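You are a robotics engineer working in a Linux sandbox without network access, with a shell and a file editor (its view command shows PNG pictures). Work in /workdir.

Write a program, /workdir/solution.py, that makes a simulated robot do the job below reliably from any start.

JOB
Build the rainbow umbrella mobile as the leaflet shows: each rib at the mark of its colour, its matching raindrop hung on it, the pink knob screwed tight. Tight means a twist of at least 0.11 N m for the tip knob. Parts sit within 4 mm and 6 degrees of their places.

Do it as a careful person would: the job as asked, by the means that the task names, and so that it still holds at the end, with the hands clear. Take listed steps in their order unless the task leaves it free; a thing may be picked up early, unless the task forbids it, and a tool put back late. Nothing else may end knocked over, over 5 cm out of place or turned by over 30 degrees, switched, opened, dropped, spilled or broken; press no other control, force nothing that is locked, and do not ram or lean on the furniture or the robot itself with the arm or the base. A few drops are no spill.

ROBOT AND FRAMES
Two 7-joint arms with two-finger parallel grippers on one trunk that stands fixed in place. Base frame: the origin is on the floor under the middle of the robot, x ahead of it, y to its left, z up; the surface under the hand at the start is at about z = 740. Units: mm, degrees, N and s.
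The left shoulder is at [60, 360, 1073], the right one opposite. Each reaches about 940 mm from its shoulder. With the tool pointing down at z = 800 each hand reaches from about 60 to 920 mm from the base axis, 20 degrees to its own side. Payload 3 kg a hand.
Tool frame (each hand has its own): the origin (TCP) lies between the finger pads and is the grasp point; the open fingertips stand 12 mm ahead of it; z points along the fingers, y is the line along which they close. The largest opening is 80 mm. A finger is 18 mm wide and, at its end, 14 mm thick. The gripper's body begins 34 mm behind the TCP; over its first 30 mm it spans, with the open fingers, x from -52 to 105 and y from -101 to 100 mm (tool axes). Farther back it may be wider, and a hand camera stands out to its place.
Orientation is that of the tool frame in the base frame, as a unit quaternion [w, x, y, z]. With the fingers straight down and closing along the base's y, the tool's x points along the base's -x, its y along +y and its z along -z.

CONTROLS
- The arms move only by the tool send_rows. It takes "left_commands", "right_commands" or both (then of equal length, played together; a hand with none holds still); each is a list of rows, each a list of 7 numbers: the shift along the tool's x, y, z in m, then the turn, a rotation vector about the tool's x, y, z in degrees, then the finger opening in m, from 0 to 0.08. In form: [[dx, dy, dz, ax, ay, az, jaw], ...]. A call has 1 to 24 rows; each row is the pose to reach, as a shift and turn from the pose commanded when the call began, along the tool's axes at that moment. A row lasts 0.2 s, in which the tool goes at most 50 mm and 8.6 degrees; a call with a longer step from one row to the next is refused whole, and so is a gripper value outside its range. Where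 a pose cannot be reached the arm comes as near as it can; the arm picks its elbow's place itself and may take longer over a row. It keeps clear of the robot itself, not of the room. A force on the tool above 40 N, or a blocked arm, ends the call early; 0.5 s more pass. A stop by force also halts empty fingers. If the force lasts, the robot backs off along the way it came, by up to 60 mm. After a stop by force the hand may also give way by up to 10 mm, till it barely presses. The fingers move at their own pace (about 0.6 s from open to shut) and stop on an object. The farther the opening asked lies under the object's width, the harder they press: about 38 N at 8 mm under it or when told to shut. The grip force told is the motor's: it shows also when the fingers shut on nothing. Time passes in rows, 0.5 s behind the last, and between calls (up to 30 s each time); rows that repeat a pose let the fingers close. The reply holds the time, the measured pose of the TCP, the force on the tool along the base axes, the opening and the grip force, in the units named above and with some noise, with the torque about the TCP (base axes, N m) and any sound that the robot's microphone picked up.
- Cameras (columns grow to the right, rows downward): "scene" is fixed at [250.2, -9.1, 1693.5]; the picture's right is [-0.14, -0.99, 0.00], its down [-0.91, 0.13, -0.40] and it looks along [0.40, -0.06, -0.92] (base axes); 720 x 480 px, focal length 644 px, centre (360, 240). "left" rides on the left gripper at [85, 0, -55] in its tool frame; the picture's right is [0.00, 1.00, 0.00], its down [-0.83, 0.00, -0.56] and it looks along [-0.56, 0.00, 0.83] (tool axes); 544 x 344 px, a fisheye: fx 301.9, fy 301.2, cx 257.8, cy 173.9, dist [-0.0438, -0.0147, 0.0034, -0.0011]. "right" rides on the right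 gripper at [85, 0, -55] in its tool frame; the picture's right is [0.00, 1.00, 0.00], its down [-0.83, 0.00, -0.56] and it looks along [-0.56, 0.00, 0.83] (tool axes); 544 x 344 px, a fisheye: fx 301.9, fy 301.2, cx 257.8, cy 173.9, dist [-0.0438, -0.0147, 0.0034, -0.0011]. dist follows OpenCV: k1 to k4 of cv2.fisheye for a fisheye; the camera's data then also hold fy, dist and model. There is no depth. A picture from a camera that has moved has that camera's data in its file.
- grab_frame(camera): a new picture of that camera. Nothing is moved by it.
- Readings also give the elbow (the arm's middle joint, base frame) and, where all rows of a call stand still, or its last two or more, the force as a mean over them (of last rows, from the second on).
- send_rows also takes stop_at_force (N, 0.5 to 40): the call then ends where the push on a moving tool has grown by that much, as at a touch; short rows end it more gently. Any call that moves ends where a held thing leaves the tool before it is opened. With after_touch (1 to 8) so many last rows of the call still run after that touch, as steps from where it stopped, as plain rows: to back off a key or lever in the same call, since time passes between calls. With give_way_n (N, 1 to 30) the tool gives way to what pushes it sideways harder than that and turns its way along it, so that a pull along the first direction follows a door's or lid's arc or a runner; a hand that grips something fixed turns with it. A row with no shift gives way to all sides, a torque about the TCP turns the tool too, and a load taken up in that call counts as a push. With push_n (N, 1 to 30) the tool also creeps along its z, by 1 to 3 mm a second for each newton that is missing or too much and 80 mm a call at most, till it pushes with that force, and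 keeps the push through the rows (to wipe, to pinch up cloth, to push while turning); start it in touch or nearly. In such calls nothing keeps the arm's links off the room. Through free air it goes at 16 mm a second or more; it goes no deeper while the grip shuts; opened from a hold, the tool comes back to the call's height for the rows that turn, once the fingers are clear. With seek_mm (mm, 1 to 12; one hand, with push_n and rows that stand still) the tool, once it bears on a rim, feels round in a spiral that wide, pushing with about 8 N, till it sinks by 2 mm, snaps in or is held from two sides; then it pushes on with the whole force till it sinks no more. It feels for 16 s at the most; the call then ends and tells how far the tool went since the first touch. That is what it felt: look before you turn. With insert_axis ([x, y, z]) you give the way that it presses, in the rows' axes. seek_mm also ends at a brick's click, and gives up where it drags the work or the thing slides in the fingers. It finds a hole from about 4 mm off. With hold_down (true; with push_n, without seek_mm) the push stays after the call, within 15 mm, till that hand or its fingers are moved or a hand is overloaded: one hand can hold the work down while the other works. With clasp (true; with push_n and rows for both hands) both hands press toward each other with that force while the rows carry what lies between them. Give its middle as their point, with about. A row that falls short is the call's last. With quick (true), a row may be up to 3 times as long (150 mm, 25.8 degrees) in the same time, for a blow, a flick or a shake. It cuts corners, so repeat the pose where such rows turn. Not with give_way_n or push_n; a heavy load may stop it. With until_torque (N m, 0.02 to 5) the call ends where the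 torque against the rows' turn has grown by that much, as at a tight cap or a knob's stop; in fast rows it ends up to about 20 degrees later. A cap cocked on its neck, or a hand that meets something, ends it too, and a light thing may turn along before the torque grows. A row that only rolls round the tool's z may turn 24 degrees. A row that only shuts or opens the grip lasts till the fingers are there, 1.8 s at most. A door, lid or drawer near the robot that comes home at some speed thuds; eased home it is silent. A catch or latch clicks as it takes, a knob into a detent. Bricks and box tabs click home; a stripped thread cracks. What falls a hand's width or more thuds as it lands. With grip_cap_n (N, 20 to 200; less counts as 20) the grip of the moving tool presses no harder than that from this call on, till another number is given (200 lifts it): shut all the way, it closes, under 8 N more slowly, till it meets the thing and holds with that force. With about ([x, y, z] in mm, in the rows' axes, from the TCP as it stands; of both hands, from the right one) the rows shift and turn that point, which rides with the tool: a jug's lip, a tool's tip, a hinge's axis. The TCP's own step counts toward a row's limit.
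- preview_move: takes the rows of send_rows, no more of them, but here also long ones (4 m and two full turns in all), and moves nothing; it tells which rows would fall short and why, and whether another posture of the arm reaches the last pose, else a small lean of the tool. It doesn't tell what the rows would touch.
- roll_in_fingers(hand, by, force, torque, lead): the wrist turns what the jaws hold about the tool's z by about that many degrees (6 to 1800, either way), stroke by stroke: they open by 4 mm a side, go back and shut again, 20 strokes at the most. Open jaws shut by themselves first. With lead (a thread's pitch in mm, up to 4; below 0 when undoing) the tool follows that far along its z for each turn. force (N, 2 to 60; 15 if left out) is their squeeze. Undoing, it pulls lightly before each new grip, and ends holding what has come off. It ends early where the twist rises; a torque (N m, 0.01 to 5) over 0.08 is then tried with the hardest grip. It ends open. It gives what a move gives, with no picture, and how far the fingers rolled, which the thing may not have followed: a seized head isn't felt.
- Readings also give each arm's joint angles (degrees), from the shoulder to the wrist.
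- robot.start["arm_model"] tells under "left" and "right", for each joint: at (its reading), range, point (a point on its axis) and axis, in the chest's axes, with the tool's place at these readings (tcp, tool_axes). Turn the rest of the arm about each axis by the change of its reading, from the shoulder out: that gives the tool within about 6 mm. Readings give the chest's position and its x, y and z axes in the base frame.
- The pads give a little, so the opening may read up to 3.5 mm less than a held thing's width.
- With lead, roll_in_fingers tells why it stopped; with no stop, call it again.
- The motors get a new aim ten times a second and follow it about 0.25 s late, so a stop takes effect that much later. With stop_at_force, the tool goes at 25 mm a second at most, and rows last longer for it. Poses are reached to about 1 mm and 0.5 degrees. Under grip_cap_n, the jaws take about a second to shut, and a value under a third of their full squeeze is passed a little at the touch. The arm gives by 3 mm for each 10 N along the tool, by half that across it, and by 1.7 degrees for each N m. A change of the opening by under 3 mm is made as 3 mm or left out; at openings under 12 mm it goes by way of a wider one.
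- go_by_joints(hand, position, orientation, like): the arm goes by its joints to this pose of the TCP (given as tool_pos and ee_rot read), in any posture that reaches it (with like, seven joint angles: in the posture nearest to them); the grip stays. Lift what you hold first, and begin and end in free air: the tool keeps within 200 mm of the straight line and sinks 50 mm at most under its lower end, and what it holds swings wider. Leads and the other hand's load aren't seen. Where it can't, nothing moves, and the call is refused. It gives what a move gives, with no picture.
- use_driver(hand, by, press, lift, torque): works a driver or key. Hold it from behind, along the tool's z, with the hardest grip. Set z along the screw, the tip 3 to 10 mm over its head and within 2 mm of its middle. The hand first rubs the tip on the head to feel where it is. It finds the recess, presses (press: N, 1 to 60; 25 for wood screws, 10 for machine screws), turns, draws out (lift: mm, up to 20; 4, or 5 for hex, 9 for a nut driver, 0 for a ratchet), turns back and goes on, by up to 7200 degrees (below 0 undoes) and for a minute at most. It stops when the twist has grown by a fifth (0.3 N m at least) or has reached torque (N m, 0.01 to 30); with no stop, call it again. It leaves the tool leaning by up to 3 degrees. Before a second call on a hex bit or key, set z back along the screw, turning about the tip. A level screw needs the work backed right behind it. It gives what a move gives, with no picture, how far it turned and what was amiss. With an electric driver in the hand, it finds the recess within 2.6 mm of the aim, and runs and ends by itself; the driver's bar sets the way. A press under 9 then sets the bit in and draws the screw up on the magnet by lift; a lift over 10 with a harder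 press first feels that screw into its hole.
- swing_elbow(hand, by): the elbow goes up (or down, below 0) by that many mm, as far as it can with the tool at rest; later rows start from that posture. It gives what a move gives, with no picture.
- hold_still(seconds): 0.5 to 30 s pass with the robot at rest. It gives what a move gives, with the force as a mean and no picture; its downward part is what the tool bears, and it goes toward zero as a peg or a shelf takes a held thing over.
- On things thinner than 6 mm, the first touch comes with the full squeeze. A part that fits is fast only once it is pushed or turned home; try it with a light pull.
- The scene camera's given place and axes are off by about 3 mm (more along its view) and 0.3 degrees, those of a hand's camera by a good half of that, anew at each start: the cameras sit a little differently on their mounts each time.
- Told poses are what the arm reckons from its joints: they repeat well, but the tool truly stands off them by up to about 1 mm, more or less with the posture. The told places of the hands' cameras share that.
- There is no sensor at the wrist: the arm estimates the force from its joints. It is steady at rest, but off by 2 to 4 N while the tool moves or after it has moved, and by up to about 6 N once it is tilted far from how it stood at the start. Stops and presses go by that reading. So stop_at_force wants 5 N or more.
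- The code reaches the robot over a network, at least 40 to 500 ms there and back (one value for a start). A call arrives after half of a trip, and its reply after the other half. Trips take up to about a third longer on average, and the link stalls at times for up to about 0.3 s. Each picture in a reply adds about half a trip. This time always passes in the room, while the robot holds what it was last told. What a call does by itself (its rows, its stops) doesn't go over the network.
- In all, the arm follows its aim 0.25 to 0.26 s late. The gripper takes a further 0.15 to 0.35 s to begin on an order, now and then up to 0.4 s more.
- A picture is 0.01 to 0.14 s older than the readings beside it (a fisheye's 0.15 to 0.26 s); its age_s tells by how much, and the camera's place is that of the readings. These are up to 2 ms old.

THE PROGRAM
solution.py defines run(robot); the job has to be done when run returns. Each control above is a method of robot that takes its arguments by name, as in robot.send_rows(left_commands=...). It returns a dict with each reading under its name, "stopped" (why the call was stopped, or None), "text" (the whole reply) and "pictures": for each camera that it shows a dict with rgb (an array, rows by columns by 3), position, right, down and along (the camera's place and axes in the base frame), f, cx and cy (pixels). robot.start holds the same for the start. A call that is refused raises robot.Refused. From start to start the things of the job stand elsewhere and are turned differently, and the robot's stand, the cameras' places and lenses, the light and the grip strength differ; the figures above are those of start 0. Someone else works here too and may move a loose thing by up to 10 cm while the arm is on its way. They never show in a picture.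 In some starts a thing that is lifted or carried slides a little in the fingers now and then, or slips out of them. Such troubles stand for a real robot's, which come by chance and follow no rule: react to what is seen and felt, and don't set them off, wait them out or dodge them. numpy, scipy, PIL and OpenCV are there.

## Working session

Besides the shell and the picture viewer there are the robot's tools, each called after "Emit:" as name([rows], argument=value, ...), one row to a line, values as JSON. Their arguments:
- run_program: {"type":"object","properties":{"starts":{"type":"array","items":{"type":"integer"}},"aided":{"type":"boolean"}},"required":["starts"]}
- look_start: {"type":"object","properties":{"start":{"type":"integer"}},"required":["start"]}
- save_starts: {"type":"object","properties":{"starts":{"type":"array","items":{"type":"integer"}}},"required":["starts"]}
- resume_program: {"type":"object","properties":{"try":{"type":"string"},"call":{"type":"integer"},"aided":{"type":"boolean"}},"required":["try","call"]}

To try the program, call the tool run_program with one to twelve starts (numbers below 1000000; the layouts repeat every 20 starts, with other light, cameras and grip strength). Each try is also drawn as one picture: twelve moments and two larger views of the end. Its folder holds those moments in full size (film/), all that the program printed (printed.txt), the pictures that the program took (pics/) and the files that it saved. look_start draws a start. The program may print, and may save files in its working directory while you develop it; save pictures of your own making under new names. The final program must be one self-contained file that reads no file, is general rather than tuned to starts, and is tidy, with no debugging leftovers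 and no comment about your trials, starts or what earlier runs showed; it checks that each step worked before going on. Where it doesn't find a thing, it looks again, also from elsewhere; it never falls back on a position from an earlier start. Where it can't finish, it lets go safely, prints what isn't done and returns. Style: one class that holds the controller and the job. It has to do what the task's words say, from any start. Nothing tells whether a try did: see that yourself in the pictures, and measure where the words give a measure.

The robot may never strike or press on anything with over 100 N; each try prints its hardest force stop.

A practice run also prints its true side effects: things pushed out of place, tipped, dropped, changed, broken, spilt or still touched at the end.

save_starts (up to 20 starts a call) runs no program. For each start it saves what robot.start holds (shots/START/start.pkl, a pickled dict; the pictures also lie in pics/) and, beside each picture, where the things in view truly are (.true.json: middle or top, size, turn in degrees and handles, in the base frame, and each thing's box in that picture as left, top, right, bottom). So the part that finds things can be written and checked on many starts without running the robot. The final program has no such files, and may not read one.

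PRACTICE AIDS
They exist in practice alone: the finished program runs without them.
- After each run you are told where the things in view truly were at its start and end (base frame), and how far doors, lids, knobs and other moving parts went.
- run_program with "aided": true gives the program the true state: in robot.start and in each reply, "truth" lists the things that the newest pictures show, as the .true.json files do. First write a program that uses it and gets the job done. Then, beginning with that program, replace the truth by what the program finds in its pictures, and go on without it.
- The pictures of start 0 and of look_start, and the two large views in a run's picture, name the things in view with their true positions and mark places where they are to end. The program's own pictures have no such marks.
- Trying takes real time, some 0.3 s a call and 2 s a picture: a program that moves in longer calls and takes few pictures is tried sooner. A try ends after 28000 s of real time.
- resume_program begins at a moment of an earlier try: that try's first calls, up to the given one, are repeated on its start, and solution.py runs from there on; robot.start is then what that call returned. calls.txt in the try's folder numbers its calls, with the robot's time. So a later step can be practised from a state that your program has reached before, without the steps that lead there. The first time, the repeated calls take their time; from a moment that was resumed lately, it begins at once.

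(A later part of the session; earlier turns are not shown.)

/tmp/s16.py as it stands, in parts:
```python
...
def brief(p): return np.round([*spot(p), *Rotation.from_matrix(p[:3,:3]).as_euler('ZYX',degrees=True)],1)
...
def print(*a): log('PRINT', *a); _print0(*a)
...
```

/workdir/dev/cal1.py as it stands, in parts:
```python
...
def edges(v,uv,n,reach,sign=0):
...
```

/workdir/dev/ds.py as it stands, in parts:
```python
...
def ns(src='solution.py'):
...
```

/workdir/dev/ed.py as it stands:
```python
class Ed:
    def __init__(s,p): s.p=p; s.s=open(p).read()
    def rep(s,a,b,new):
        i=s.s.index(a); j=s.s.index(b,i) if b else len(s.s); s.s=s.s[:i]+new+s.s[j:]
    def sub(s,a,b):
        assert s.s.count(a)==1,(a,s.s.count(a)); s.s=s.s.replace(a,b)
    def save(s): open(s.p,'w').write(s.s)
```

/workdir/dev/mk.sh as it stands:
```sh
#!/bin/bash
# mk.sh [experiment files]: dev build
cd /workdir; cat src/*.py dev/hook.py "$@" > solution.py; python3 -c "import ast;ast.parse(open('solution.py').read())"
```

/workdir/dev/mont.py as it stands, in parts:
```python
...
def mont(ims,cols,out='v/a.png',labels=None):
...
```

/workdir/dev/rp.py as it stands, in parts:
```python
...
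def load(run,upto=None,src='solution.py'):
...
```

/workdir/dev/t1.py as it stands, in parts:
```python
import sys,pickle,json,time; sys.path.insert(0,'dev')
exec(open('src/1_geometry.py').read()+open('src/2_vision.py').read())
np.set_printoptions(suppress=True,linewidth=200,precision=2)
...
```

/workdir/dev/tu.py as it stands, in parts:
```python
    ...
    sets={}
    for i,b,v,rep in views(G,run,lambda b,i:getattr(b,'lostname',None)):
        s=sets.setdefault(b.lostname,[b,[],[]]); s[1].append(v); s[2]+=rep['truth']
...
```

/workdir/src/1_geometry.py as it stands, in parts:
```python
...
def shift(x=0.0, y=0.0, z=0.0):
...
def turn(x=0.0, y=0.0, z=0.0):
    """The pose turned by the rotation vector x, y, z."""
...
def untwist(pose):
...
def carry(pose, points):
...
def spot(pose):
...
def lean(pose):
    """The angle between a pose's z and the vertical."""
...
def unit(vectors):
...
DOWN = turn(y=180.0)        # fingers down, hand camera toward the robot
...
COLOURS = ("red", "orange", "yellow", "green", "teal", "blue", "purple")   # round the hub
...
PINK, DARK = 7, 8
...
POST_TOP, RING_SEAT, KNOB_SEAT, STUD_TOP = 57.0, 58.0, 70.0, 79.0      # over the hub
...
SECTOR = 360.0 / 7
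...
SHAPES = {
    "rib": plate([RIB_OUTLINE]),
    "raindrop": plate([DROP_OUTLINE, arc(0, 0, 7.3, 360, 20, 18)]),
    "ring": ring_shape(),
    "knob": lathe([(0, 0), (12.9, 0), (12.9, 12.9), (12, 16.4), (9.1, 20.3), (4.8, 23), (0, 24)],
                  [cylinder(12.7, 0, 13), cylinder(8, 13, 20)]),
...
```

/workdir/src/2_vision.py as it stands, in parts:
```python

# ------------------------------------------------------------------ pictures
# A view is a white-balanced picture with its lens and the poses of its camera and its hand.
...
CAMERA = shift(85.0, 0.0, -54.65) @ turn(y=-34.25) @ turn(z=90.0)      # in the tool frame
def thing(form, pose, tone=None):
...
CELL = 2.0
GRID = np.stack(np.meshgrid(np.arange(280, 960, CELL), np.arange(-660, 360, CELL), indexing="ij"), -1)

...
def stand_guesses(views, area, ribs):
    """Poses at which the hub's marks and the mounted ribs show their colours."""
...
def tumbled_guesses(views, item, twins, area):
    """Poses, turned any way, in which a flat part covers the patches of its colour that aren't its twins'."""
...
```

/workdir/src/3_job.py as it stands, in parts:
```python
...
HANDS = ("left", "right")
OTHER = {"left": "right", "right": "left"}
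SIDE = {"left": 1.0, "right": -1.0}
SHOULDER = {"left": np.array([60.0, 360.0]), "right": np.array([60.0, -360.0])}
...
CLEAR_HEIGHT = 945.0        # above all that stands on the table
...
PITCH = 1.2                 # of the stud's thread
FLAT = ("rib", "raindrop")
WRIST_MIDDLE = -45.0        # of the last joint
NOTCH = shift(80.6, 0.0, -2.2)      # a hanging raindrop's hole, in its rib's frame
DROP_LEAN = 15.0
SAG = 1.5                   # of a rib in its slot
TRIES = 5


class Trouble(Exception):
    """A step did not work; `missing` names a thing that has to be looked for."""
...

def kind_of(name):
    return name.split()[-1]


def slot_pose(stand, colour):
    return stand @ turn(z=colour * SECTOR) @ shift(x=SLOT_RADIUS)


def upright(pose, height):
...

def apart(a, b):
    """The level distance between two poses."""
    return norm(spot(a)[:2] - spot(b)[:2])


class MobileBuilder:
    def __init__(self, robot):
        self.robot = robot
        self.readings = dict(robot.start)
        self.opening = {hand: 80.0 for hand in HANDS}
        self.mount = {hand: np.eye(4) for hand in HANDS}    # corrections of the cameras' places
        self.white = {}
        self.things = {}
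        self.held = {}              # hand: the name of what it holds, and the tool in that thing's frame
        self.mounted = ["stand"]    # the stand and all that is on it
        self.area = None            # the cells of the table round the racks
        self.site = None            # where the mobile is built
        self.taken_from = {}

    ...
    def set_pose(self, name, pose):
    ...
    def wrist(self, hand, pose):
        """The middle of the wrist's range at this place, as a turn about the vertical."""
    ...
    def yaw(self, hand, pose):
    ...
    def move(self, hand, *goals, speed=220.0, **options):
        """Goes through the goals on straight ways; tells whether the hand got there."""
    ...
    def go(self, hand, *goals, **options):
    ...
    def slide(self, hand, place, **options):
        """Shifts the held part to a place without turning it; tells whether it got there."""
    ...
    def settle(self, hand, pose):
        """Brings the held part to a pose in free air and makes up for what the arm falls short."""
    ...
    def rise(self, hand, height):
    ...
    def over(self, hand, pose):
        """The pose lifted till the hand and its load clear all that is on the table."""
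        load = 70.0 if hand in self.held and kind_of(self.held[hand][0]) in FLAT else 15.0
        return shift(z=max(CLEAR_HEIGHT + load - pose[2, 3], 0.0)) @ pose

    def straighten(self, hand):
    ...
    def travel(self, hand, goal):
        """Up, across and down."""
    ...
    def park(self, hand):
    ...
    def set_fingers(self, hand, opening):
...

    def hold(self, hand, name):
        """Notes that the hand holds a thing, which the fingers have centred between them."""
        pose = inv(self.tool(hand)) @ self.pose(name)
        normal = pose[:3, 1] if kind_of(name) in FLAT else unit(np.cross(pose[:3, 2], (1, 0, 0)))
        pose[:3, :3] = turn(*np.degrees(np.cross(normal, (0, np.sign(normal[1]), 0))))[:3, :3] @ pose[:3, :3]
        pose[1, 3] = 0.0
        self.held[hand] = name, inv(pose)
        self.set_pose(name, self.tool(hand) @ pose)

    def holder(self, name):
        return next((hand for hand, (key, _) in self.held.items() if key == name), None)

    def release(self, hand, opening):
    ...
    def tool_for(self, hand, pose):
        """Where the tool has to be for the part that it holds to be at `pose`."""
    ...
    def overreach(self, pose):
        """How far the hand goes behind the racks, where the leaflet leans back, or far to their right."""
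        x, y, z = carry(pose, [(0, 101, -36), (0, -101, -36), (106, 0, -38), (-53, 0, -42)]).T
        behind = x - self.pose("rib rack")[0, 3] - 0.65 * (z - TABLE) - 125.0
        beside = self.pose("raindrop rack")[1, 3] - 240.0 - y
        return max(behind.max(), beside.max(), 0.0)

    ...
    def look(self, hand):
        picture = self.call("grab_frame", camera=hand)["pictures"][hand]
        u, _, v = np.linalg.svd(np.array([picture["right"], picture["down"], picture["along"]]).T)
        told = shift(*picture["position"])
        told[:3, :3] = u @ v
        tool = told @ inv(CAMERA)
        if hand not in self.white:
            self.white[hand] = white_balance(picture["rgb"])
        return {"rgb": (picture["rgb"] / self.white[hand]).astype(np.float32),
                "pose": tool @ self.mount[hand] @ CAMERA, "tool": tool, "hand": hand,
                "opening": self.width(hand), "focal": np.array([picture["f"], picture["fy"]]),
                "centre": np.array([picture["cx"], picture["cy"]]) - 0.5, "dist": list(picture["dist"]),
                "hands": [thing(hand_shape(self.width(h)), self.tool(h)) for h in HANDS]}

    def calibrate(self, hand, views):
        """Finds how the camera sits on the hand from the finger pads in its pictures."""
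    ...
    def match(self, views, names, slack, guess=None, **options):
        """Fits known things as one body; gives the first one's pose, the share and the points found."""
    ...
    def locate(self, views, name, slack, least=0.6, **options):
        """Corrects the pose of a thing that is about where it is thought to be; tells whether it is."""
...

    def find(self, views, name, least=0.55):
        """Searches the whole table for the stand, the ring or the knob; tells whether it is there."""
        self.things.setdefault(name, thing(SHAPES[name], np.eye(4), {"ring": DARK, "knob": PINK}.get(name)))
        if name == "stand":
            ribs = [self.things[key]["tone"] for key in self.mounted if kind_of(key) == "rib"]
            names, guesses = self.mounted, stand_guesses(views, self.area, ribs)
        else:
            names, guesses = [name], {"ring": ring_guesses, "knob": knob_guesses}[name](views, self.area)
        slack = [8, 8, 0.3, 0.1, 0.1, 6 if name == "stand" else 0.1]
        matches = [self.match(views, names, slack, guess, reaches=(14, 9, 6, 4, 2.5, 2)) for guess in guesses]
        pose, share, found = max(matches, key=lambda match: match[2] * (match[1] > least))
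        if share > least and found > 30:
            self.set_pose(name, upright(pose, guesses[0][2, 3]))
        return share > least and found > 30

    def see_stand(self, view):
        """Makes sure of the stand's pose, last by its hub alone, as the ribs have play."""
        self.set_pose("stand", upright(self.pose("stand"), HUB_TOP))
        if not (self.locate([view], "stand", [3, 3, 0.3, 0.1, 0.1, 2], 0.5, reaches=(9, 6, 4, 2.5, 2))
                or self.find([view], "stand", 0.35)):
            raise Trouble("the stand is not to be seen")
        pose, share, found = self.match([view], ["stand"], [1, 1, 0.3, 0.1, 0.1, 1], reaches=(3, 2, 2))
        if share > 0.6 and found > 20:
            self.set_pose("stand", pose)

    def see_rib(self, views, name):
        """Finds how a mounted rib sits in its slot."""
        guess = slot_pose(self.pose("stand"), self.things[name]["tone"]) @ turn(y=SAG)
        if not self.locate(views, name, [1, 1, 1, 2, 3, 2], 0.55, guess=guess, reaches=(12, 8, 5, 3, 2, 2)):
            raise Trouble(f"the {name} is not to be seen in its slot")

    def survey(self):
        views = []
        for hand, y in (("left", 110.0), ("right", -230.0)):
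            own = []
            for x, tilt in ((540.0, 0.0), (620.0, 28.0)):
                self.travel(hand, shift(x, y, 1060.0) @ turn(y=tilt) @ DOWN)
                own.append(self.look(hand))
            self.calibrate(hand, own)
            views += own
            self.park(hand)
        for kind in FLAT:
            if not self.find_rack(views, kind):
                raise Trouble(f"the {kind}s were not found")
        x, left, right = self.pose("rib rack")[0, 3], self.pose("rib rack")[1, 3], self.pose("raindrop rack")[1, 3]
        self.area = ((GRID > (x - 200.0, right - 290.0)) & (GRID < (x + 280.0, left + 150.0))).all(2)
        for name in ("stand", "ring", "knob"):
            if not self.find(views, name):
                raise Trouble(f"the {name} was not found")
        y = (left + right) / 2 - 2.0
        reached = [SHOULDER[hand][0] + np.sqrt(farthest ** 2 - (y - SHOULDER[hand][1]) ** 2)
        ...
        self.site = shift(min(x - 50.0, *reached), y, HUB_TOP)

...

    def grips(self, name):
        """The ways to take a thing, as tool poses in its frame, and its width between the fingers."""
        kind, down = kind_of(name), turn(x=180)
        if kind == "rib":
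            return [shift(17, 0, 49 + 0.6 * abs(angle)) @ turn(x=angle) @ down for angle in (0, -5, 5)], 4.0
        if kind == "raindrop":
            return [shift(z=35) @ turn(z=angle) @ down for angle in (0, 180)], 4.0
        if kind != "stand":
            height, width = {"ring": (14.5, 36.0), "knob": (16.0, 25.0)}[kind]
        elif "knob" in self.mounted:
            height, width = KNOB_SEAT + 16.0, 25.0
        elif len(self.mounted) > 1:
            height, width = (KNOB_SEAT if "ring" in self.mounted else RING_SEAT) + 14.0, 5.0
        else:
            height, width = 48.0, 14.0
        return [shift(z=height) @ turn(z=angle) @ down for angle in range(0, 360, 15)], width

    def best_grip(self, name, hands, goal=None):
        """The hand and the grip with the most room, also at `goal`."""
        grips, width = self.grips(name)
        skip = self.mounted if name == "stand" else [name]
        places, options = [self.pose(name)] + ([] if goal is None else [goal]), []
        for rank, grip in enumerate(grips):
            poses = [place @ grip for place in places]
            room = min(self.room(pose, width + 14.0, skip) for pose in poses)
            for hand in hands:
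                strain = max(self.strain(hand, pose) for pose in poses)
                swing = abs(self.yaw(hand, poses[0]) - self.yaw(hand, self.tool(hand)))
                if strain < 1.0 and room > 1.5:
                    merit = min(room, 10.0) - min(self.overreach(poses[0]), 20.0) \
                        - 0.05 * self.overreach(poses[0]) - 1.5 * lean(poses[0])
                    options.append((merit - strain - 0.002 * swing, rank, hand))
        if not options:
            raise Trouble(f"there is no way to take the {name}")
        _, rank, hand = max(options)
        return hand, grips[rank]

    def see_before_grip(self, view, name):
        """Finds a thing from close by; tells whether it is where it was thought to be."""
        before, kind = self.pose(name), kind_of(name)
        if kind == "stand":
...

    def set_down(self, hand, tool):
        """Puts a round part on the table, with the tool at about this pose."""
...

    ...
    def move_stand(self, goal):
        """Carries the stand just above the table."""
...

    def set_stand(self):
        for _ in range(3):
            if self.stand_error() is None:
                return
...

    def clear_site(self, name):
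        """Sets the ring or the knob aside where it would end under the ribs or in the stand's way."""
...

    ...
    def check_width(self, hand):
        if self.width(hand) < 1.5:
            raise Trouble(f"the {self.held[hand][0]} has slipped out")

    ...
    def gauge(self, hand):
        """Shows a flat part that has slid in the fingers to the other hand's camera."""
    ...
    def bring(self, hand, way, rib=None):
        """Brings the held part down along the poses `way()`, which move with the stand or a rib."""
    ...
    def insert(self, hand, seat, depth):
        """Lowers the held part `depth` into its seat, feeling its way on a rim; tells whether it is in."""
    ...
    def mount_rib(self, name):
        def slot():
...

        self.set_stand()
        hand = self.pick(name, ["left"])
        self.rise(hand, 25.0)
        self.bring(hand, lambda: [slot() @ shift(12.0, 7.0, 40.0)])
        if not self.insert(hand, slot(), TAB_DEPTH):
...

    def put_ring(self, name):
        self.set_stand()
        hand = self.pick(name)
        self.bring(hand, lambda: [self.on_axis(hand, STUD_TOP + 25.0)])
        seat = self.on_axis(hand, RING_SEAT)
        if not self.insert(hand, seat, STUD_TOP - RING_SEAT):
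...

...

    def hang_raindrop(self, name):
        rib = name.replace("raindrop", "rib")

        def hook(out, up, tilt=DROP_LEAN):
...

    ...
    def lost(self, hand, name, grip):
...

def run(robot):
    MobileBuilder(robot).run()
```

```bash
cd /workdir; cp -r src dev/src_v1; cat > /tmp/e1.py <<'E'
import sys; sys.path.insert(0,'dev')
from ed import Ed
e=Ed('src/2_vision.py')
e.sub("np.arange(-660, 360, CELL)","np.arange(-660, 420, CELL)")
e.save()
e=Ed('src/3_job.py')
e.sub('''FLAT = ("rib", "raindrop")
''','''FLAT = ("rib", "raindrop")
FITTER = {"rib": "left", "raindrop": "right"}
''')
e.sub('''TRIES = 5
''','''ASKEW = 4.8                 # a raindrop that hangs further from square is hung anew
TRIES = 6
''')
e.sub('''def kind_of(name):''','''class Blocked(Trouble):
    """A thing can't be taken as it lies."""


def kind_of(name):''')
e.sub('''def apart(a, b):''','''def by_edge(grip):
    """Whether a tool, given in a flat part's frame, stands square to that part."""
    return abs(grip[1, 2]) > 0.7


def apart(a, b):''')
e.sub('''        self.mount = {hand: np.eye(4) for hand in HANDS}    # corrections of the cameras' places
        self.white = {}
        self.things = {}
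''','''        self.mount = {}             # hand: the correction of its camera's place
        self.white = {}
        self.overviews = 0
        self.things = {}
        self.lost = set()           # what has to be looked for before it is used
''')
e.sub('''        load = 70.0 if hand in self.held and kind_of(self.held[hand][0]) in FLAT else 15.0
        return shift(z=max(CLEAR_HEIGHT + load - pose[2, 3], 0.0)) @ pose
''','''        points = [(0, 0, 15), (0, 102, -34), (0, -102, -34), (106, 0, -38)]
        if hand in self.held:
            name, grip = self.held[hand]
            points += list(carry(inv(grip), self.things[name]["shape"]["skin"])) * (kind_of(name) in FLAT)
        return shift(z=max(CLEAR_HEIGHT - carry(pose, points)[:, 2].min(), 0.0)) @ pose
''')
e.rep('''    def hold(self, hand, name):''','''    def holder(''','''    def hold(self, hand, name):
        """Notes that the hand holds a thing, which the fingers have centred unless they have it by its edges."""
        pose = inv(self.tool(hand)) @ self.pose(name)
        if not by_edge(inv(pose)):
            normal = pose[:3, 1] if kind_of(name) in FLAT else unit(np.cross(pose[:3, 2], (1, 0, 0)))
            square = turn(*np.degrees(np.cross(normal, (0, np.sign(normal[1]), 0))))
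            pose = shift(pose[0, 3], 0.0, pose[2, 3]) @ square @ shift(*-spot(pose)) @ pose
        self.held[hand] = name, inv(pose)
        self.set_pose(name, self.tool(hand) @ pose)

''')
e.sub('''"pose": tool @ self.mount[hand] @ CAMERA, "tool": tool, "hand": hand,''','''"pose": tool @ self.mount.get(hand, np.eye(4)) @ CAMERA, "tool": tool, "hand": hand,''')
e.rep('''    def find(self, views, name, least=0.55):''','''    def see_stand(''','''    def find(self, views, name, least=0.55):
        """Searches all that the views show for a thing; tells whether it is there."""
        item = self.things.setdefault(name, thing(SHAPES[kind_of(name)], np.eye(4),
                                                  {"ring": DARK, "knob": PINK}.get(name)))
        names, slack, reaches = [name], [8, 8, 0.3, 0.1, 0.1, 0.1], (14, 9, 6, 4, 2.5, 2)
        if name == "stand":
            ribs = [self.things[key]["tone"] for key in self.mounted if kind_of(key) == "rib"]
            names, guesses, slack = self.mounted, stand_guesses(views, self.area, ribs), [*slack[:5], 6]
        elif kind_of(name) in FLAT:
            twins = [other for other in self.things.values() if other is not item and other["tone"] == item["tone"]]
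            guesses = [item["pose"], *tumbled_guesses(views, item, twins, self.area)]
            slack, reaches = [4, 4, 4, 6, 6, 6], (8, 5, 3, 2, 2)
        else:
            guesses = {"ring": ring_guesses, "knob": knob_guesses}[name](views, self.area)
        matches = [self.match(views, names, slack, guess, reaches=reaches) for guess in guesses]
        pose, share, found = max(matches, key=lambda match: match[1] * match[2] * (match[1] > least))
        if share > least and found > 30:
            self.set_pose(name, pose if kind_of(name) in FLAT else upright(pose, guesses[0][2, 3]))
        return share > least and found > 30

    def overview(self):
        """Pictures of the whole table from both hands, from other places each time."""
        views, aside = [], shift(*[(0, 0), (45, -50), (-40, 45)][self.overviews % 3])
        self.overviews += 1
        for hand, y in (("left", 110.0), ("right", -230.0)):
            self.park(OTHER[hand])
            self.opening[hand] = 0.0 if hand in self.held else 80.0
            own = []
            for x, tilt in ((540.0, 0.0), (620.0, 28.0)):
                self.travel(hand, aside @ shift(x, y, 1060.0) @ turn(y=tilt) @ DOWN)
                own.append(self.look(hand))
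            if hand not in self.mount:
                self.calibrate(hand, own)
            views += own
        return views

    def views_round(self, place):
        """Pictures of a place from several sides."""
        hand = min(HANDS, key=lambda hand: (hand in self.held, norm(spot(place)[:2] - SHOULDER[hand])))
        self.park(OTHER[hand])
        self.opening[hand] = 0.0 if hand in self.held else 80.0
        views = []
        for angle in (-120.0, -40.0, 40.0, 120.0):
            pose = shift(*spot(place)[:2], 965.0) @ turn(z=self.wrist(hand, place) + angle) @ shift(x=-40.0) @ DOWN
            if self.strain(hand, pose) < 1.0:
                self.travel(hand, self.over(hand, pose))
                views.append(self.look(hand))
        return views

    def search(self, name):
        """Looks for a lost thing round its last place, then all over the table."""
        def find_near(least):
            views = self.views_round(self.pose(name))
            return views and self.find(views, name, least)

        if name in self.lost:
            if not (find_near(0.55) or self.find(self.overview(), name, 0.35) and find_near(0.45)):
                raise Trouble(f"the {name} was not found")
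            self.lost.remove(name)

''')
e.sub('''            raise Trouble("the stand is not to be seen")''','''            raise Trouble("the stand is not to be seen", "stand")''')
e.sub('''            raise Trouble(f"the {name} is not to be seen in its slot")''','''            raise Trouble(f"the {name} is not to be seen in its slot", name)''')
e.rep('''    def survey(self):''','''        for kind in FLAT:''','''    def survey(self, _):
        views = self.overview()
''')
e.sub("left + 150.0))","left + 200.0))")
e.rep('''    def grips(self, name):''','''    def set_down(''','''    def grips(self, name):
        """The ways to take a thing: tool poses in its frame, each with the width between the fingers."""
        kind, down = kind_of(name), turn(x=180)
        square = [turn(z=side) @ turn(y=90) @ shift(z=-10.5) for side in (-90, 90)]
        if kind == "rib":
            return [(shift(17, 0, 49 + 0.6 * abs(angle)) @ turn(x=angle) @ down, 4.0) for angle in (0, -5, 5)] \\
                + [(shift(z=-11) @ grip, 12.0) for grip in square]
        if kind == "raindrop":
            return [(shift(z=35) @ turn(z=angle) @ down, 4.0) for angle in (0, 180)] \\
                + [(shift(z=-27) @ turn(y=angle) @ grip, 36.0) for angle in (0, -12, 12, -24, 24) for grip in square]
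        if kind != "stand":
            height, width = {"ring": (14.5, 36.0), "knob": (16.0, 25.0)}[kind]
        elif "knob" in self.mounted:
            height, width = KNOB_SEAT + 16.0, 25.0
        elif len(self.mounted) > 1:
            height, width = (KNOB_SEAT if "ring" in self.mounted else RING_SEAT) + 14.0, 5.0
        else:
            height, width = 48.0, 14.0
        return [(shift(z=height) @ turn(z=angle) @ down, width) for angle in range(0, 360, 15)]

    def best_grip(self, name, hands, goal=None):
        """The hand, the grip and its width with the most room, also at `goal`."""
        grips, skip = self.grips(name), self.mounted if name == "stand" else [name]
        places, options = [self.pose(name)] + ([] if goal is None else [goal]), []
        for rank, (grip, width) in enumerate(grips):
            poses = [place @ grip for place in places]
            if poses[0][2, 2] > -np.cos(np.radians(55.0)):
                continue
            ways = [shift(z=3.0 * by_edge(grip)) @ pose for pose in poses]
            ways += [shift(z=height) @ poses[0] @ shift(z=-50.0) for height in (30.0, 60.0, 90.0, 120.0)]
            room = min(self.room(pose, width + 14.0, skip) for pose in ways)
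            for hand in hands:
                strain = max(self.strain(hand, pose) for pose in poses)
                swing = abs(self.yaw(hand, poses[0]) - self.yaw(hand, self.tool(hand)))
                bearer = OTHER[hand] if by_edge(grip) else hand
                if strain < 1.0 and room > 1.5:
                    merit = min(room, 10.0) - min(self.overreach(poses[0]), 20.0) \\
                        - 0.05 * self.overreach(poses[0]) - 1.5 * lean(poses[0]) \\
                        - 40.0 * by_edge(grip) - 40.0 * (bearer != FITTER.get(kind_of(name), bearer))
                    options.append((merit - strain - 0.002 * swing, rank, hand))
        if not options:
            raise Blocked(f"there is no way to take the {name}", name)
        _, rank, hand = max(options)
        return hand, *grips[rank]

    def see_before_grip(self, view, name):
        """Finds a thing from close by; tells whether it is where it was thought to be."""
        before, kind = self.pose(name), kind_of(name)
        if kind == "stand":
            self.see_stand(view)
        elif kind in ("ring", "knob"):
            if not (self.locate([view], name, [3, 3, 0.3, 0.1, 0.1, 0.1]) or self.find([view], name)):
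                raise Trouble(f"the {name} is not to be seen", name)
        else:
            row = [name] + [key for key in self.things
                            if kind_of(key) == kind and key not in [name, *self.mounted]]
            pose, share, _ = self.match([view], row, [2, 2, 1, 0.1, 0.1, 0.5])
            if not self.locate([view], name, [0.5, 0.5, 0.3, 1, 1, 1], guess=pose if share > 0.5 else None,
                               reaches=(3, 2, 2)):
                raise Trouble(f"the {name} is not to be seen", name)
        return apart(before, self.pose(name)) < 8.0

    def shut_on(self, hand, name, width):
        self.set_fingers(hand, 0.0)
        if abs(self.width(hand) - width) > 2.5:
            raise Trouble(f"the {name} is not between the fingers", name)
        self.hold(hand, name)

    def take(self, name, hands, goal):
        for _ in range(3):
            hand, grip, width = self.best_grip(name, hands, goal)
            self.park(OTHER[hand])
            self.opening[hand] = width + 14.0
            self.travel(hand, self.pose(name) @ grip @ shift(z=-50.0))
            if self.see_before_grip(self.look(hand), name):
                break
        else:
            raise Trouble(f"the {name} does not stay put")
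        if by_edge(grip):
            self.move(hand, self.pose(name) @ grip @ shift(z=-8.0), speed=25.0, stop_at_force=8.0)
            self.move(hand, self.pose(name) @ grip @ shift(z=4.0), speed=8.0, stop_at_force=7.0)
        elif not self.move(hand, self.pose(name) @ grip, speed=25.0, stop_at_force=8.0):
            raise Trouble(f"the fingers met something at the {name}", name)
        self.shut_on(hand, name, width)
        self.taken_from[name] = self.tool(hand)
        if kind_of(name) in FLAT:
            self.rise(hand, 25.0)
        return hand

    def hand_over(self, hand):
        """Passes a flat part that is held by its edges to the other hand, which takes it by its faces."""
        name, other = self.held[hand][0], OTHER[hand]
        tool = shift(*spot(self.site)[:2], 1040.0) @ turn(z=-90.0 * SIDE[hand]) @ turn(y=-45.0) @ DOWN
        self.travel(hand, tool)
        self.check_width(hand)
        grip = min((grip for grip, _ in self.grips(name) if not by_edge(grip)),
                   key=lambda grip: abs(grip[1, 2]) + self.strain(other, self.pose(name) @ grip))
        self.opening[other] = 30.0
        self.travel(other, self.pose(name) @ grip @ shift(z=-50.0))
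        if not self.locate([self.look(other)], name, [3, 3, 3, 4, 4, 4], 0.4, reaches=(20, 12, 8, 5, 3, 2)):
            raise Trouble(f"the {name} is not to be made out in the fingers")
        self.hold(hand, name)
        self.go(other, self.pose(name) @ grip, speed=25.0, stop_at_force=8.0)
        width = self.width(hand)
        self.shut_on(other, name, 4.0)
        self.release(hand, width + 14.0)
        self.rise(hand, 60.0)
        self.park(hand)
        self.gauge(other)
        return other

    def pick(self, name, hands=HANDS, goal=None):
        """Gets a thing into a hand, held as it is needed; gives that hand."""
        self.search(name)
        hand = self.holder(name) or self.take(name, hands, goal)
        self.park(OTHER[hand])
        return self.hand_over(hand) if by_edge(self.held[hand][1]) else hand

''')
e.sub('''    def set_stand(self):
''','''    def set_stand(self):
        self.search("stand")
''')
e.sub('''            raise Trouble(f"the {self.held[hand][0]} has slipped out")''','''            raise Trouble(f"the {self.held[hand][0]} has slipped out")''')
e.sub('''        hand = self.pick(name, ["left"])
        self.rise(hand, 25.0)
        self.bring(hand, lambda: [slot() @ shift(12.0, 7.0, 40.0)])''','''        hand = self.pick(name)
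        self.face(hand, slot)
        self.bring(hand, lambda: [slot() @ shift(12.0, 7.0, 40.0)])''')
e.sub('''    def clear_site(self, name):''','''    def face(self, hand, place):
        """Turns the stand, where need be, so that the hand can bring its part to `place()` on it."""
        stand, tool = self.pose("stand"), self.tool_for(hand, place())
        for steps in (0, 1, -1, 2, -2, 3, -3) * (hand != FITTER[kind_of(self.held[hand][0])]):
            goal = stand @ turn(z=steps * SECTOR)
            if self.strain(hand, goal @ inv(stand) @ tool) < 0.93:
                if steps:
                    self.move_stand(goal)
                    self.park(OTHER[hand])
                return

    def clear_site(self, name):''')
e.rep('''    def hang_raindrop(self, name):''','''def run(robot):''','''    def hook(self, hand, name, out, up, tilt=DROP_LEAN):
        """A pose for a raindrop by its notch, with the face outward that suits the wrist."""
        grip = self.held[hand][1] if hand in self.held else self.grips(name)[0][0]
        poses = [self.pose(rib_of(name)) @ NOTCH @ shift(out, 0.0, up) @ turn(y=tilt) @ turn(z=side)
                 for side in (-90, 90)]
        return min(poses, key=lambda pose: abs(self.yaw(hand, pose @ grip) - self.wrist(hand, self.pose("stand"))))

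    def off_notch(self, name):
        return spot(inv(self.pose(rib_of(name)) @ NOTCH) @ self.pose(name))

    def askew(self, name):
        """The angle by which a hanging raindrop is not square to its rib's slot."""
        pose = inv(slot_pose(self.pose("stand"), self.things[name]["tone"])) @ self.pose(name)
        return min(norm(untwist(pose @ turn(z=side))[3:]) for side in (-90, 90))

    def thread(self, name):
        """Brings a raindrop's hole over the hook's tip and into the notch; gives the hand that holds it."""
        hand, rib = self.pick(name), rib_of(name)
        self.face(hand, lambda: self.hook(hand, name, 24.0, 4.0))
        self.bring(hand, lambda: [self.hook(hand, name, 32.0, 12.0, 0.0), self.hook(hand, name, 24.0, 4.0)], rib)
        self.settle(hand, self.hook(hand, name, 19.0, 3.8))
        way = [shift(*(spot(self.hook(hand, name, *point)) - spot(self.pose(name)))) @ self.tool(hand)
               for point in ((13.0, 3.8), (10.0, 7.5), (0.0, 7.0))]
        self.move(hand, *way, speed=7.0, stop_at_force=7.0)
        self.check_width(hand)
        self.locate([self.look(hand)], rib, [4, 0.5, 0.3, 0.2, 0.2, 0.5], reaches=(20, 10, 5, 3, 2))
        if abs(self.off_notch(name)[0]) > 2.5:
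            self.go(hand, shift(*self.pose(rib)[:3, 0] * 28.0) @ self.tool(hand), speed=12.0)
            raise Trouble(f"the {name} did not go over its hook")
        return hand

    def take_hanging(self, name):
        """Grips a raindrop on its hook, drawing its tip away from the rib; gives the hand that holds it."""
        hand, grip = FITTER["raindrop"], self.grips(name)[0][0]
        self.park(OTHER[hand])
        self.opening[hand] = 16.0
        self.travel(hand, self.hook(hand, name, 0.0, 0.0) @ grip @ shift(z=-40.0))
        view = self.look(hand)
        self.see_stand(view)
        self.see_rib([view], rib_of(name))
        if not self.locate([view], name, [2, 2, 2, 5, 5, 5]):
            raise Trouble(f"the {name} does not hang on its rib", name)
        out = self.off_notch(name)[0]
        self.go(hand, self.hook(hand, name, out - 6.0, 10.0) @ grip, speed=25.0, stop_at_force=8.0)
        self.set_fingers(hand, 12.0)
        self.move(hand, self.hook(hand, name, out, 0.0) @ grip, speed=12.0, stop_at_force=8.0)
        self.set_pose(name, self.tool(hand) @ inv(grip))
        self.shut_on(hand, name, 4.0)
        self.slide(hand, self.hook(hand, name, 0.0, 3.0), speed=8.0, stop_at_force=7.0)
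        return hand

    def hang_raindrop(self, name):
        self.set_stand()
        self.search(name)
        on_hook = not self.holder(name) and norm(self.off_notch(name)) < 7.0
        hand = self.take_hanging(name) if on_hook else self.thread(name)
        hanging = self.hook(hand, name, 0.0, 0.0)
        self.slide(hand, self.hook(hand, name, -1.5, -0.7), speed=8.0, stop_at_force=7.0)
        self.release(hand, 12.0)
        self.opening[hand] = 22.0
        self.rise(hand, 40.0)
        if not self.locate([self.look(hand)], name, [2, 2, 2, 5, 5, 5], guess=upright(hanging, hanging[2, 3])):
            raise Trouble(f"the {name} does not hang on its rib", name)
        if self.askew(name) > ASKEW:
            raise Trouble(f"the {name} hangs askew")
        self.mounted.append(name)

    # -------------------------------------------------------------- the whole

    def recover(self):
        """Gets the hands clear after a step that did not work."""
        for hand in HANDS:
            if hand in self.held and (self.width(hand) < 1.5 or self.held[hand][0] == "stand"):
                self.lost.add(self.held.pop(hand)[0])
            if self.over(hand, self.tool(hand))[2, 3] > self.tool(hand)[2, 3] + 3.0:
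                if hand not in self.held:
                    self.set_fingers(hand, min(self.width(hand) + 8.0, 80.0))
                self.move(hand, self.tool(hand) @ shift(z=-30.0), speed=40.0)
                self.move(hand, self.over(hand, self.tool(hand)), speed=60.0)
        for hand, (name, grip) in list(self.held.items()):
            if kind_of(name) in FLAT and not by_edge(grip):
                self.gauge(hand)

    def attempt(self, step, name):
        """Does a step, anew where it goes wrong; tells whether it worked."""
        for count in range(TRIES):
            try:
                if count:
                    self.recover()
                step(name)
                return True
            except (Trouble, self.robot.Refused) as trouble:
                print(f"{name}: {trouble}")
                self.lost.update({getattr(trouble, "missing", None)} - {None})
                if isinstance(trouble, Blocked):
                    break
        return False

    def stage(self, step, names):
        """Does a step for each part in turn, putting off those that can't be done yet."""
        todo = list(names)
        while todo:
            for name in todo:
                if self.attempt(step, name):
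                    todo.remove(name)
                    break
                if self.held:
                    return False
            else:
                return False
        return True

    def run(self):
        stages = [(self.survey, ["table"]), (self.clear_site, ["knob", "ring"]),
                  (self.mount_rib, [colour + " rib" for colour in COLOURS]),
                  (self.put_ring, ["ring"]), (self.start_knob, ["knob"]), (self.tighten_knob, ["knob"]),
                  (self.hang_raindrop, [colour + " raindrop" for colour in COLOURS])]
        for step, names in stages:
            if not self.stage(step, names):
                return
        for hand in HANDS:
            self.park(hand)


''')
e.sub('''def slot_pose(stand, colour):''','''def rib_of(raindrop):
    return raindrop.replace("raindrop", "rib")


def slot_pose(stand, colour):''')
e.save()
E
python3 /tmp/e1.py && dev/mk.sh && cat > dev/fe.py <<'E'
"""feasibility of grips on the drop dataset"""
import sys,glob,time; sys.path.insert(0,'dev')
from ds import *
from rp import overlay
from mont import *
G=ns(); globals().update({k:G[k] for k in 'carry spot shift brief kind_of by_edge lean GRID'.split()})
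np.set_printoptions(suppress=True,precision=1,linewidth=250)
ims=[];lab=[];out=[]
for run in sorted(glob.glob('runs/'+sys.argv[1])):
    sets={}
    for i,b,v,rep in views(G,run,lambda b,i:getattr(b,'lostname',None)):
        s=sets.setdefault(b.lostname,[b,[],[]]); s[1].append(v); s[2]+=rep['truth']
    found={}
    for nm,(b,V,T) in sets.items():
        x, left, right = b.pose("rib rack")[0, 3], b.pose("rib rack")[1, 3], b.pose("raindrop rack")[1, 3]
        b.area = ((GRID > (x - 200.0, right - 290.0)) & (GRID < (x + 280.0, left + 200.0))).all(2)
        for k,p in found.items(): b.things[k]['pose']=p
        if not b.find(V,nm): print(run[14:],nm,'not found'); continue
        found[nm]=b.pose(nm)
        st={k:v for k,v in vars(b).items() if k not in('robot','readings','things')}; st['things']={n:dict(t,shape=G['_name'](t)) for n,t in b.things.items()}
        out.append((run[14:],nm,st,{k:v for k,v in b.readings.items() if k!='pictures'},V[1]))
pickle.dump(out,open(sys.argv[2],'wb'))
E
time python3 dev/fe.py '018*' /tmp/fallen.pkl
```

```text
7 teal rib not found
real	1m18.396s
user	1m18.431s
sys	0m0.777s
```

```bash
cd /workdir; cat > dev/fe2.py <<'E'
import sys,glob,time; sys.path.insert(0,'dev')
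from ds import *
from rp import overlay
from mont import *
G=ns(); globals().update({k:G[k] for k in 'carry spot shift brief kind_of by_edge lean GRID HANDS'.split()})
np.set_printoptions(suppress=True,precision=1,linewidth=250)
ims=[];lab=[]
for run,nm,st,rd,v in pickle.load(open(sys.argv[1],'rb')):
    class Rb: start=rd
    b=G['MobileBuilder'](Rb()); vars(b).update(st)
    for t in b.things.values(): t['shape']=G['SHAPES'][t['shape']]
    P=b.pose(nm)
    def tr():
        try:
            h,g,w=b.best_grip(nm,HANDS); return f"{h} {'edge' if by_edge(g) else 'face'} lean {lean(P@g):.0f} room {b.room(shift(z=3*by_edge(g))@P@g,w+14,[nm]):.1f} over {b.overreach(P@g):.0f}"
        except G['Blocked']: return None
    r=tr()
    if not r:
        stuck=[]
        for k in list(b.things):
            if kind_of(k)==kind_of(nm) and k!=nm and b.pose(k)[2,3]>0:
                try: b.best_grip(k,HANDS)
                except G['Blocked']: stuck.append(k); continue
                b.set_pose(k,shift(z=-500)@b.pose(k))
        r=f'BLOCKED; stuck {stuck}; later {tr()}'
        ims.append(cv2.resize(np.clip(v['rgb'],0,255).astype(np.uint8)[::-1,::-1][70:,90:454].copy(),None,fx=1.1,fy=1.1)); lab.append(run+' '+nm)
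    print(run,nm,'z %.0f up %.2f normal %.2f'%(P[2,3]-740,P[2,2],abs(P[2,1])),r)
mont(ims,4,labels=lab)
E
time python3 dev/fe2.py /tmp/fallen.pkl
```

```text
0 teal rib z 70 up -0.88 normal 0.34 BLOCKED; stuck []; later None
0 orange rib z 16 up 1.00 normal 0.01 left face lean 5 room 2.5 over 0
0 red raindrop z 47 up 0.67 normal 0.74 BLOCKED; stuck []; later right face lean 48 room 24.2 over 0
0 blue raindrop z 41 up 1.00 normal 0.00 right face lean 0 room 22.9 over 0
0 green raindrop z 19 up 0.01 normal 0.99 BLOCKED; stuck []; later None
11 purple rib z 16 up 1.00 normal 0.01 left face lean 1 room 3.6 over 0
11 red rib z 0 up -0.01 normal 1.00 left edge lean 1 room 15.3 over 0
11 yellow rib z 13 up 0.95 normal 0.31 BLOCKED; stuck ['teal rib']; later left face lean 14 room 4.0 over 0
11 purple raindrop z 9 up -0.25 normal 0.97 BLOCKED; stuck []; later None
11 green raindrop z 46 up 1.00 normal 0.01 right face lean 5 room 27.5 over 0
11 red raindrop z 20 up 0.01 normal 1.00 BLOCKED; stuck ['purple raindrop']; later None
2 yellow rib z 27 up -0.26 normal 0.92 left edge lean 23 room 2.7 over 0
2 blue rib z 27 up 0.72 normal 0.68 BLOCKED; stuck ['green rib']; later left face lean 39 room 4.9 over 0
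2 red rib z 15 up 1.00 normal 0.01 left face lean 1 room 18.5 over 0
2 green raindrop z 41 up 0.74 normal 0.01 BLOCKED; stuck []; later None
2 yellow raindrop z -0 up 0.01 normal 1.00 left edge lean 2 room 7.4 over 0
2 teal raindrop z 40 up 0.69 normal 0.02 BLOCKED; stuck ['green raindrop']; later None
3 green rib z -1 up 0.00 normal 1.00 BLOCKED; stuck []; later None
3 purple rib z 13 up 0.94 normal 0.32 BLOCKED; stuck ['green rib']; later left face lean 16 room 22.8 over 0
3 orange rib z 27 up -0.01 normal 0.96 left edge lean 17 room 3.3 over 0
3 teal raindrop z 45 up 1.00 normal 0.01 right face lean 1 room 28.5 over 0
3 blue raindrop z 43 up 0.59 normal 0.80 BLOCKED; stuck []; later None
3 yellow raindrop z 10 up -0.27 normal 0.96 left edge lean 16 room 5.0 over 0
4 orange rib z 1 up 0.00 normal 1.00 BLOCKED; stuck []; later None
4 teal rib z 17 up 1.00 normal 0.01 left face lean 1 room 3.9 over 0
4 green rib z 21 up -0.03 normal 1.00 right edge lean 2 room 1.6 over 0
4 yellow raindrop z 0 up 0.00 normal 1.00 left edge lean 0 room 7.4 over 0
4 red raindrop z 47 up 1.00 normal 0.00 right face lean 0 room 29.1 over 0
4 teal raindrop z 62 up 1.00 normal 0.00 BLOCKED; stuck []; later None
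7 red rib z 31 up 0.95 normal 0.00 left face lean 18 room 16.4 over 0
7 blue rib z 17 up 1.00 normal 0.00 left face lean 0 room 3.8 over 0
7 orange raindrop z 21 up -0.03 normal 1.00 BLOCKED; stuck []; later right edge lean 5 room 3.8 over 0
7 green raindrop z 48 up 1.00 normal 0.00 right face lean 3 room 29.5 over 0
7 yellow raindrop z 58 up 0.87 normal 0.49 right face lean 29 room 2.4 over 0
real	0m5.250s
user	0m5.334s
sys	0m0.116s
```

View /workdir/v/a.png

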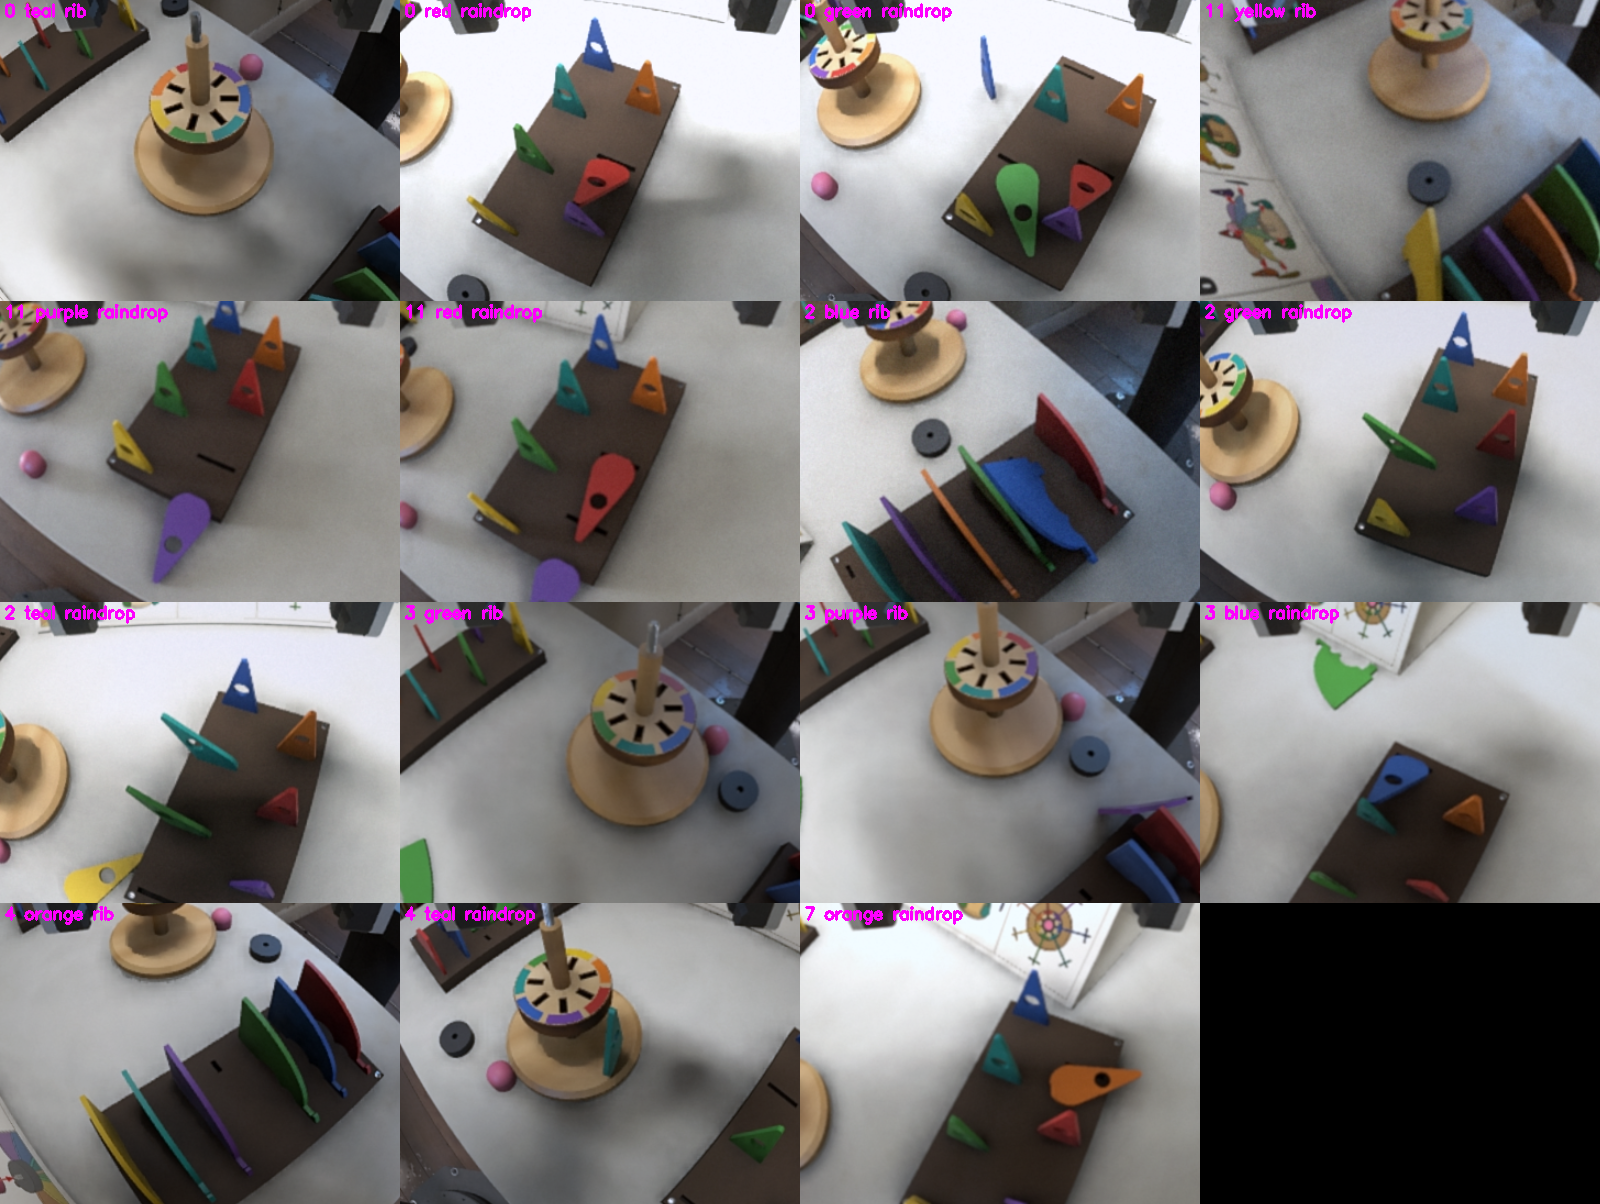

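```bash
cd /workdir; cat > dev/fe3.py <<'E'
import sys,glob,time; sys.path.insert(0,'dev')
from ds import *
G=ns(); globals().update({k:G[k] for k in 'carry spot shift brief kind_of by_edge lean GRID HANDS'.split()})
np.set_printoptions(suppress=True,precision=2,linewidth=250)
for run,nm,st,rd,v in pickle.load(open(sys.argv[1],'rb')):
    if run+' '+nm[:3] not in sys.argv[2].split(','): continue
    class Rb: start=rd
    b=G['MobileBuilder'](Rb()); vars(b).update(st)
    for t in b.things.values(): t['shape']=G['SHAPES'][t['shape']]
    P=b.pose(nm); print(run,nm,brief(P))
    for k in list(b.things):
        if kind_of(k)==kind_of(nm) and k!=nm: b.set_pose(k,shift(z=-500)@b.pose(k))
    for g,w in b.grips(nm):
        T=P@g
        if T[2,2]<-0.3:
            rr={k:b.room(shift(z=3*by_edge(g))@T,w+14,[n for n in b.things if n!=k]) for k in b.things if k!=nm}; k=min(rr,key=rr.get)
            print('   ','edge' if by_edge(g) else 'face','lean %.0f room %.1f'%(lean(T),rr[k]),k,[(h[0],round(b.strain(h,T),2),round(b.yaw(h,T)-b.wrist(h,T))) for h in HANDS])
E
python3 dev/fe3.py /tmp/fallen.pkl '0 tea,0 gre,11 pur,11 red,2 gre,2 tea,3 gre,3 blu,4 ora,4 tea' | sed 's/np.float64//g'
```

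```text
0 teal rib [ 559.2  200.7  810.2  -68.8   19.  -159. ]
    edge lean 70 room 24.4 rib rack [('l', (0.93), 96), ('r', (1.23), -84)]
0 green raindrop [ 533.2 -252.5  759.2  -48.6   -6.9   89.7]
    edge lean 7 room -1.4 raindrop rack [('l', (0.92), -31), ('r', (0.91), 150)]
    edge lean 7 room -0.8 raindrop rack [('l', (0.92), -43), ('r', (0.84), 138)]
    edge lean 7 room -1.4 raindrop rack [('l', (0.92), -19), ('r', (0.98), 162)]
    edge lean 7 room -1.0 raindrop rack [('l', (0.92), -55), ('r', (0.76), 126)]
    edge lean 7 room -1.2 raindrop rack [('l', (0.92), -7), ('r', (1.06), 174)]
11 purple rib [636.2 142.8 756.5  90.4  -0.1  -0.8]
    face lean 1 room 34.9 rib rack [('l', (0.72), -13), ('r', (1.04), 171)]
    face lean 6 room 36.0 rib rack [('l', (0.7), -13), ('r', (1.04), 171)]
    face lean 4 room 36.6 rib rack [('l', (0.75), -13), ('r', (1.04), 171)]
11 red rib [504.6 317.5 740.   86.4  -0.7  90.4]
    edge lean 1 room 28.1 rib rack [('l', (0.51), 59), ('r', (1.0), -118)]
11 purple raindrop [ 457.  -287.7  749.3  -90.     0.4  104.7]
    edge lean 15 room 0.7 raindrop rack [('l', (0.93), -66), ('r', (0.69), 113)]
    edge lean 15 room 0.7 raindrop rack [('l', (0.93), -78), ('r', (0.62), 102)]
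    edge lean 15 room 0.3 raindrop rack [('l', (0.93), -54), ('r', (0.76), 125)]
    edge lean 15 room 0.7 raindrop rack [('l', (0.93), -89), ('r', (0.55), 90)]
    edge lean 15 room 0.3 raindrop rack [('l', (0.93), -43), ('r', (0.83), 137)]
11 red raindrop [ 558.6 -287.6  760.2   90.7    4.2  -89.7]
    edge lean 4 room -0.4 raindrop rack [('l', (1.03), -71), ('r', (0.7), 116)]
    edge lean 4 room -0.4 raindrop rack [('l', (1.03), -59), ('r', (0.77), 128)]
    edge lean 4 room -0.4 raindrop rack [('l', (1.03), -83), ('r', (0.63), 104)]
    edge lean 4 room -0.3 raindrop rack [('l', (1.03), -47), ('r', (0.85), 140)]
    edge lean 4 room -0.5 raindrop rack [('l', (1.03), -96), ('r', (0.63), 92)]
2 green raindrop [ 618.6 -306.3  780.7   89.    41.9   -0.9]
    face lean 42 room -18.0 stand [('l', (0.95), 16), ('r', (0.94), -155)]
    face lean 42 room -18.0 stand [('l', (1.0), -164), ('r', (0.72), 25)]
2 teal raindrop [ 683.3 -305.4  780.3  -89.1  -46.3   -2.1]
    face lean 46 room -3.9 stand [('l', (1.02), -168), ('r', (0.82), 25)]
    face lean 46 room -3.9 stand [('l', (1.01), 12), ('r', (0.94), -155)]
3 green rib [ 827.5 -117.4  739.1   76.4    0.   -89.8]
    edge lean 0 room 40.0 blue raindrop [('l', (1.16), -105), ('r', (1.02), 92)]
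3 blue raindrop [ 713.5 -223.1  782.8  -88.4   -3.    53.6]
    face lean 54 room -9.0 raindrop rack [('l', (1.0), -164), ('r', (0.65), 26)]
    face lean 54 room -9.0 raindrop rack [('l', (0.95), 16), ('r', (0.93), -154)]
    edge lean 36 room 5.9 raindrop rack [('l', (1.26), -81), ('r', (1.04), 113)]
    edge lean 36 room 3.1 raindrop rack [('l', (1.26), -91), ('r', (1.04), 103)]
    edge lean 36 room 4.5 raindrop rack [('l', (1.26), -71), ('r', (1.04), 123)]
    edge lean 36 room 0.5 raindrop rack [('l', (1.26), -101), ('r', (1.04), 93)]
    edge lean 36 room 1.1 raindrop rack [('l', (1.26), -61), ('r', (1.04), 133)]
4 orange rib [615.7 226.4 741.1 136.7   0.1  89.8]
    edge lean 0 room -1.6 rib rack [('l', (0.72), 118), ('r', (0.99), -57)]
4 teal rib [619.7  91.8 757.2  89.8  -0.6   0.7]
    face lean 1 room 36.3 rib rack [('l', (0.74), -9), ('r', (1.05), 173)]
    face lean 4 room 37.7 rib rack [('l', (0.72), -9), ('r', (1.05), 173)]
    face lean 6 room 37.5 rib rack [('l', (0.76), -9), ('r', (1.05), 173)]
4 teal raindrop [ 502.8 -135.6  802.5   24.8   -0.7   -0.1]
    face lean 1 room -13.7 stand [('l', (0.8), -50), ('r', (0.73), 121)]
    face lean 1 room -13.7 stand [('l', (0.8), 130), ('r', (0.56), -59)]
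```

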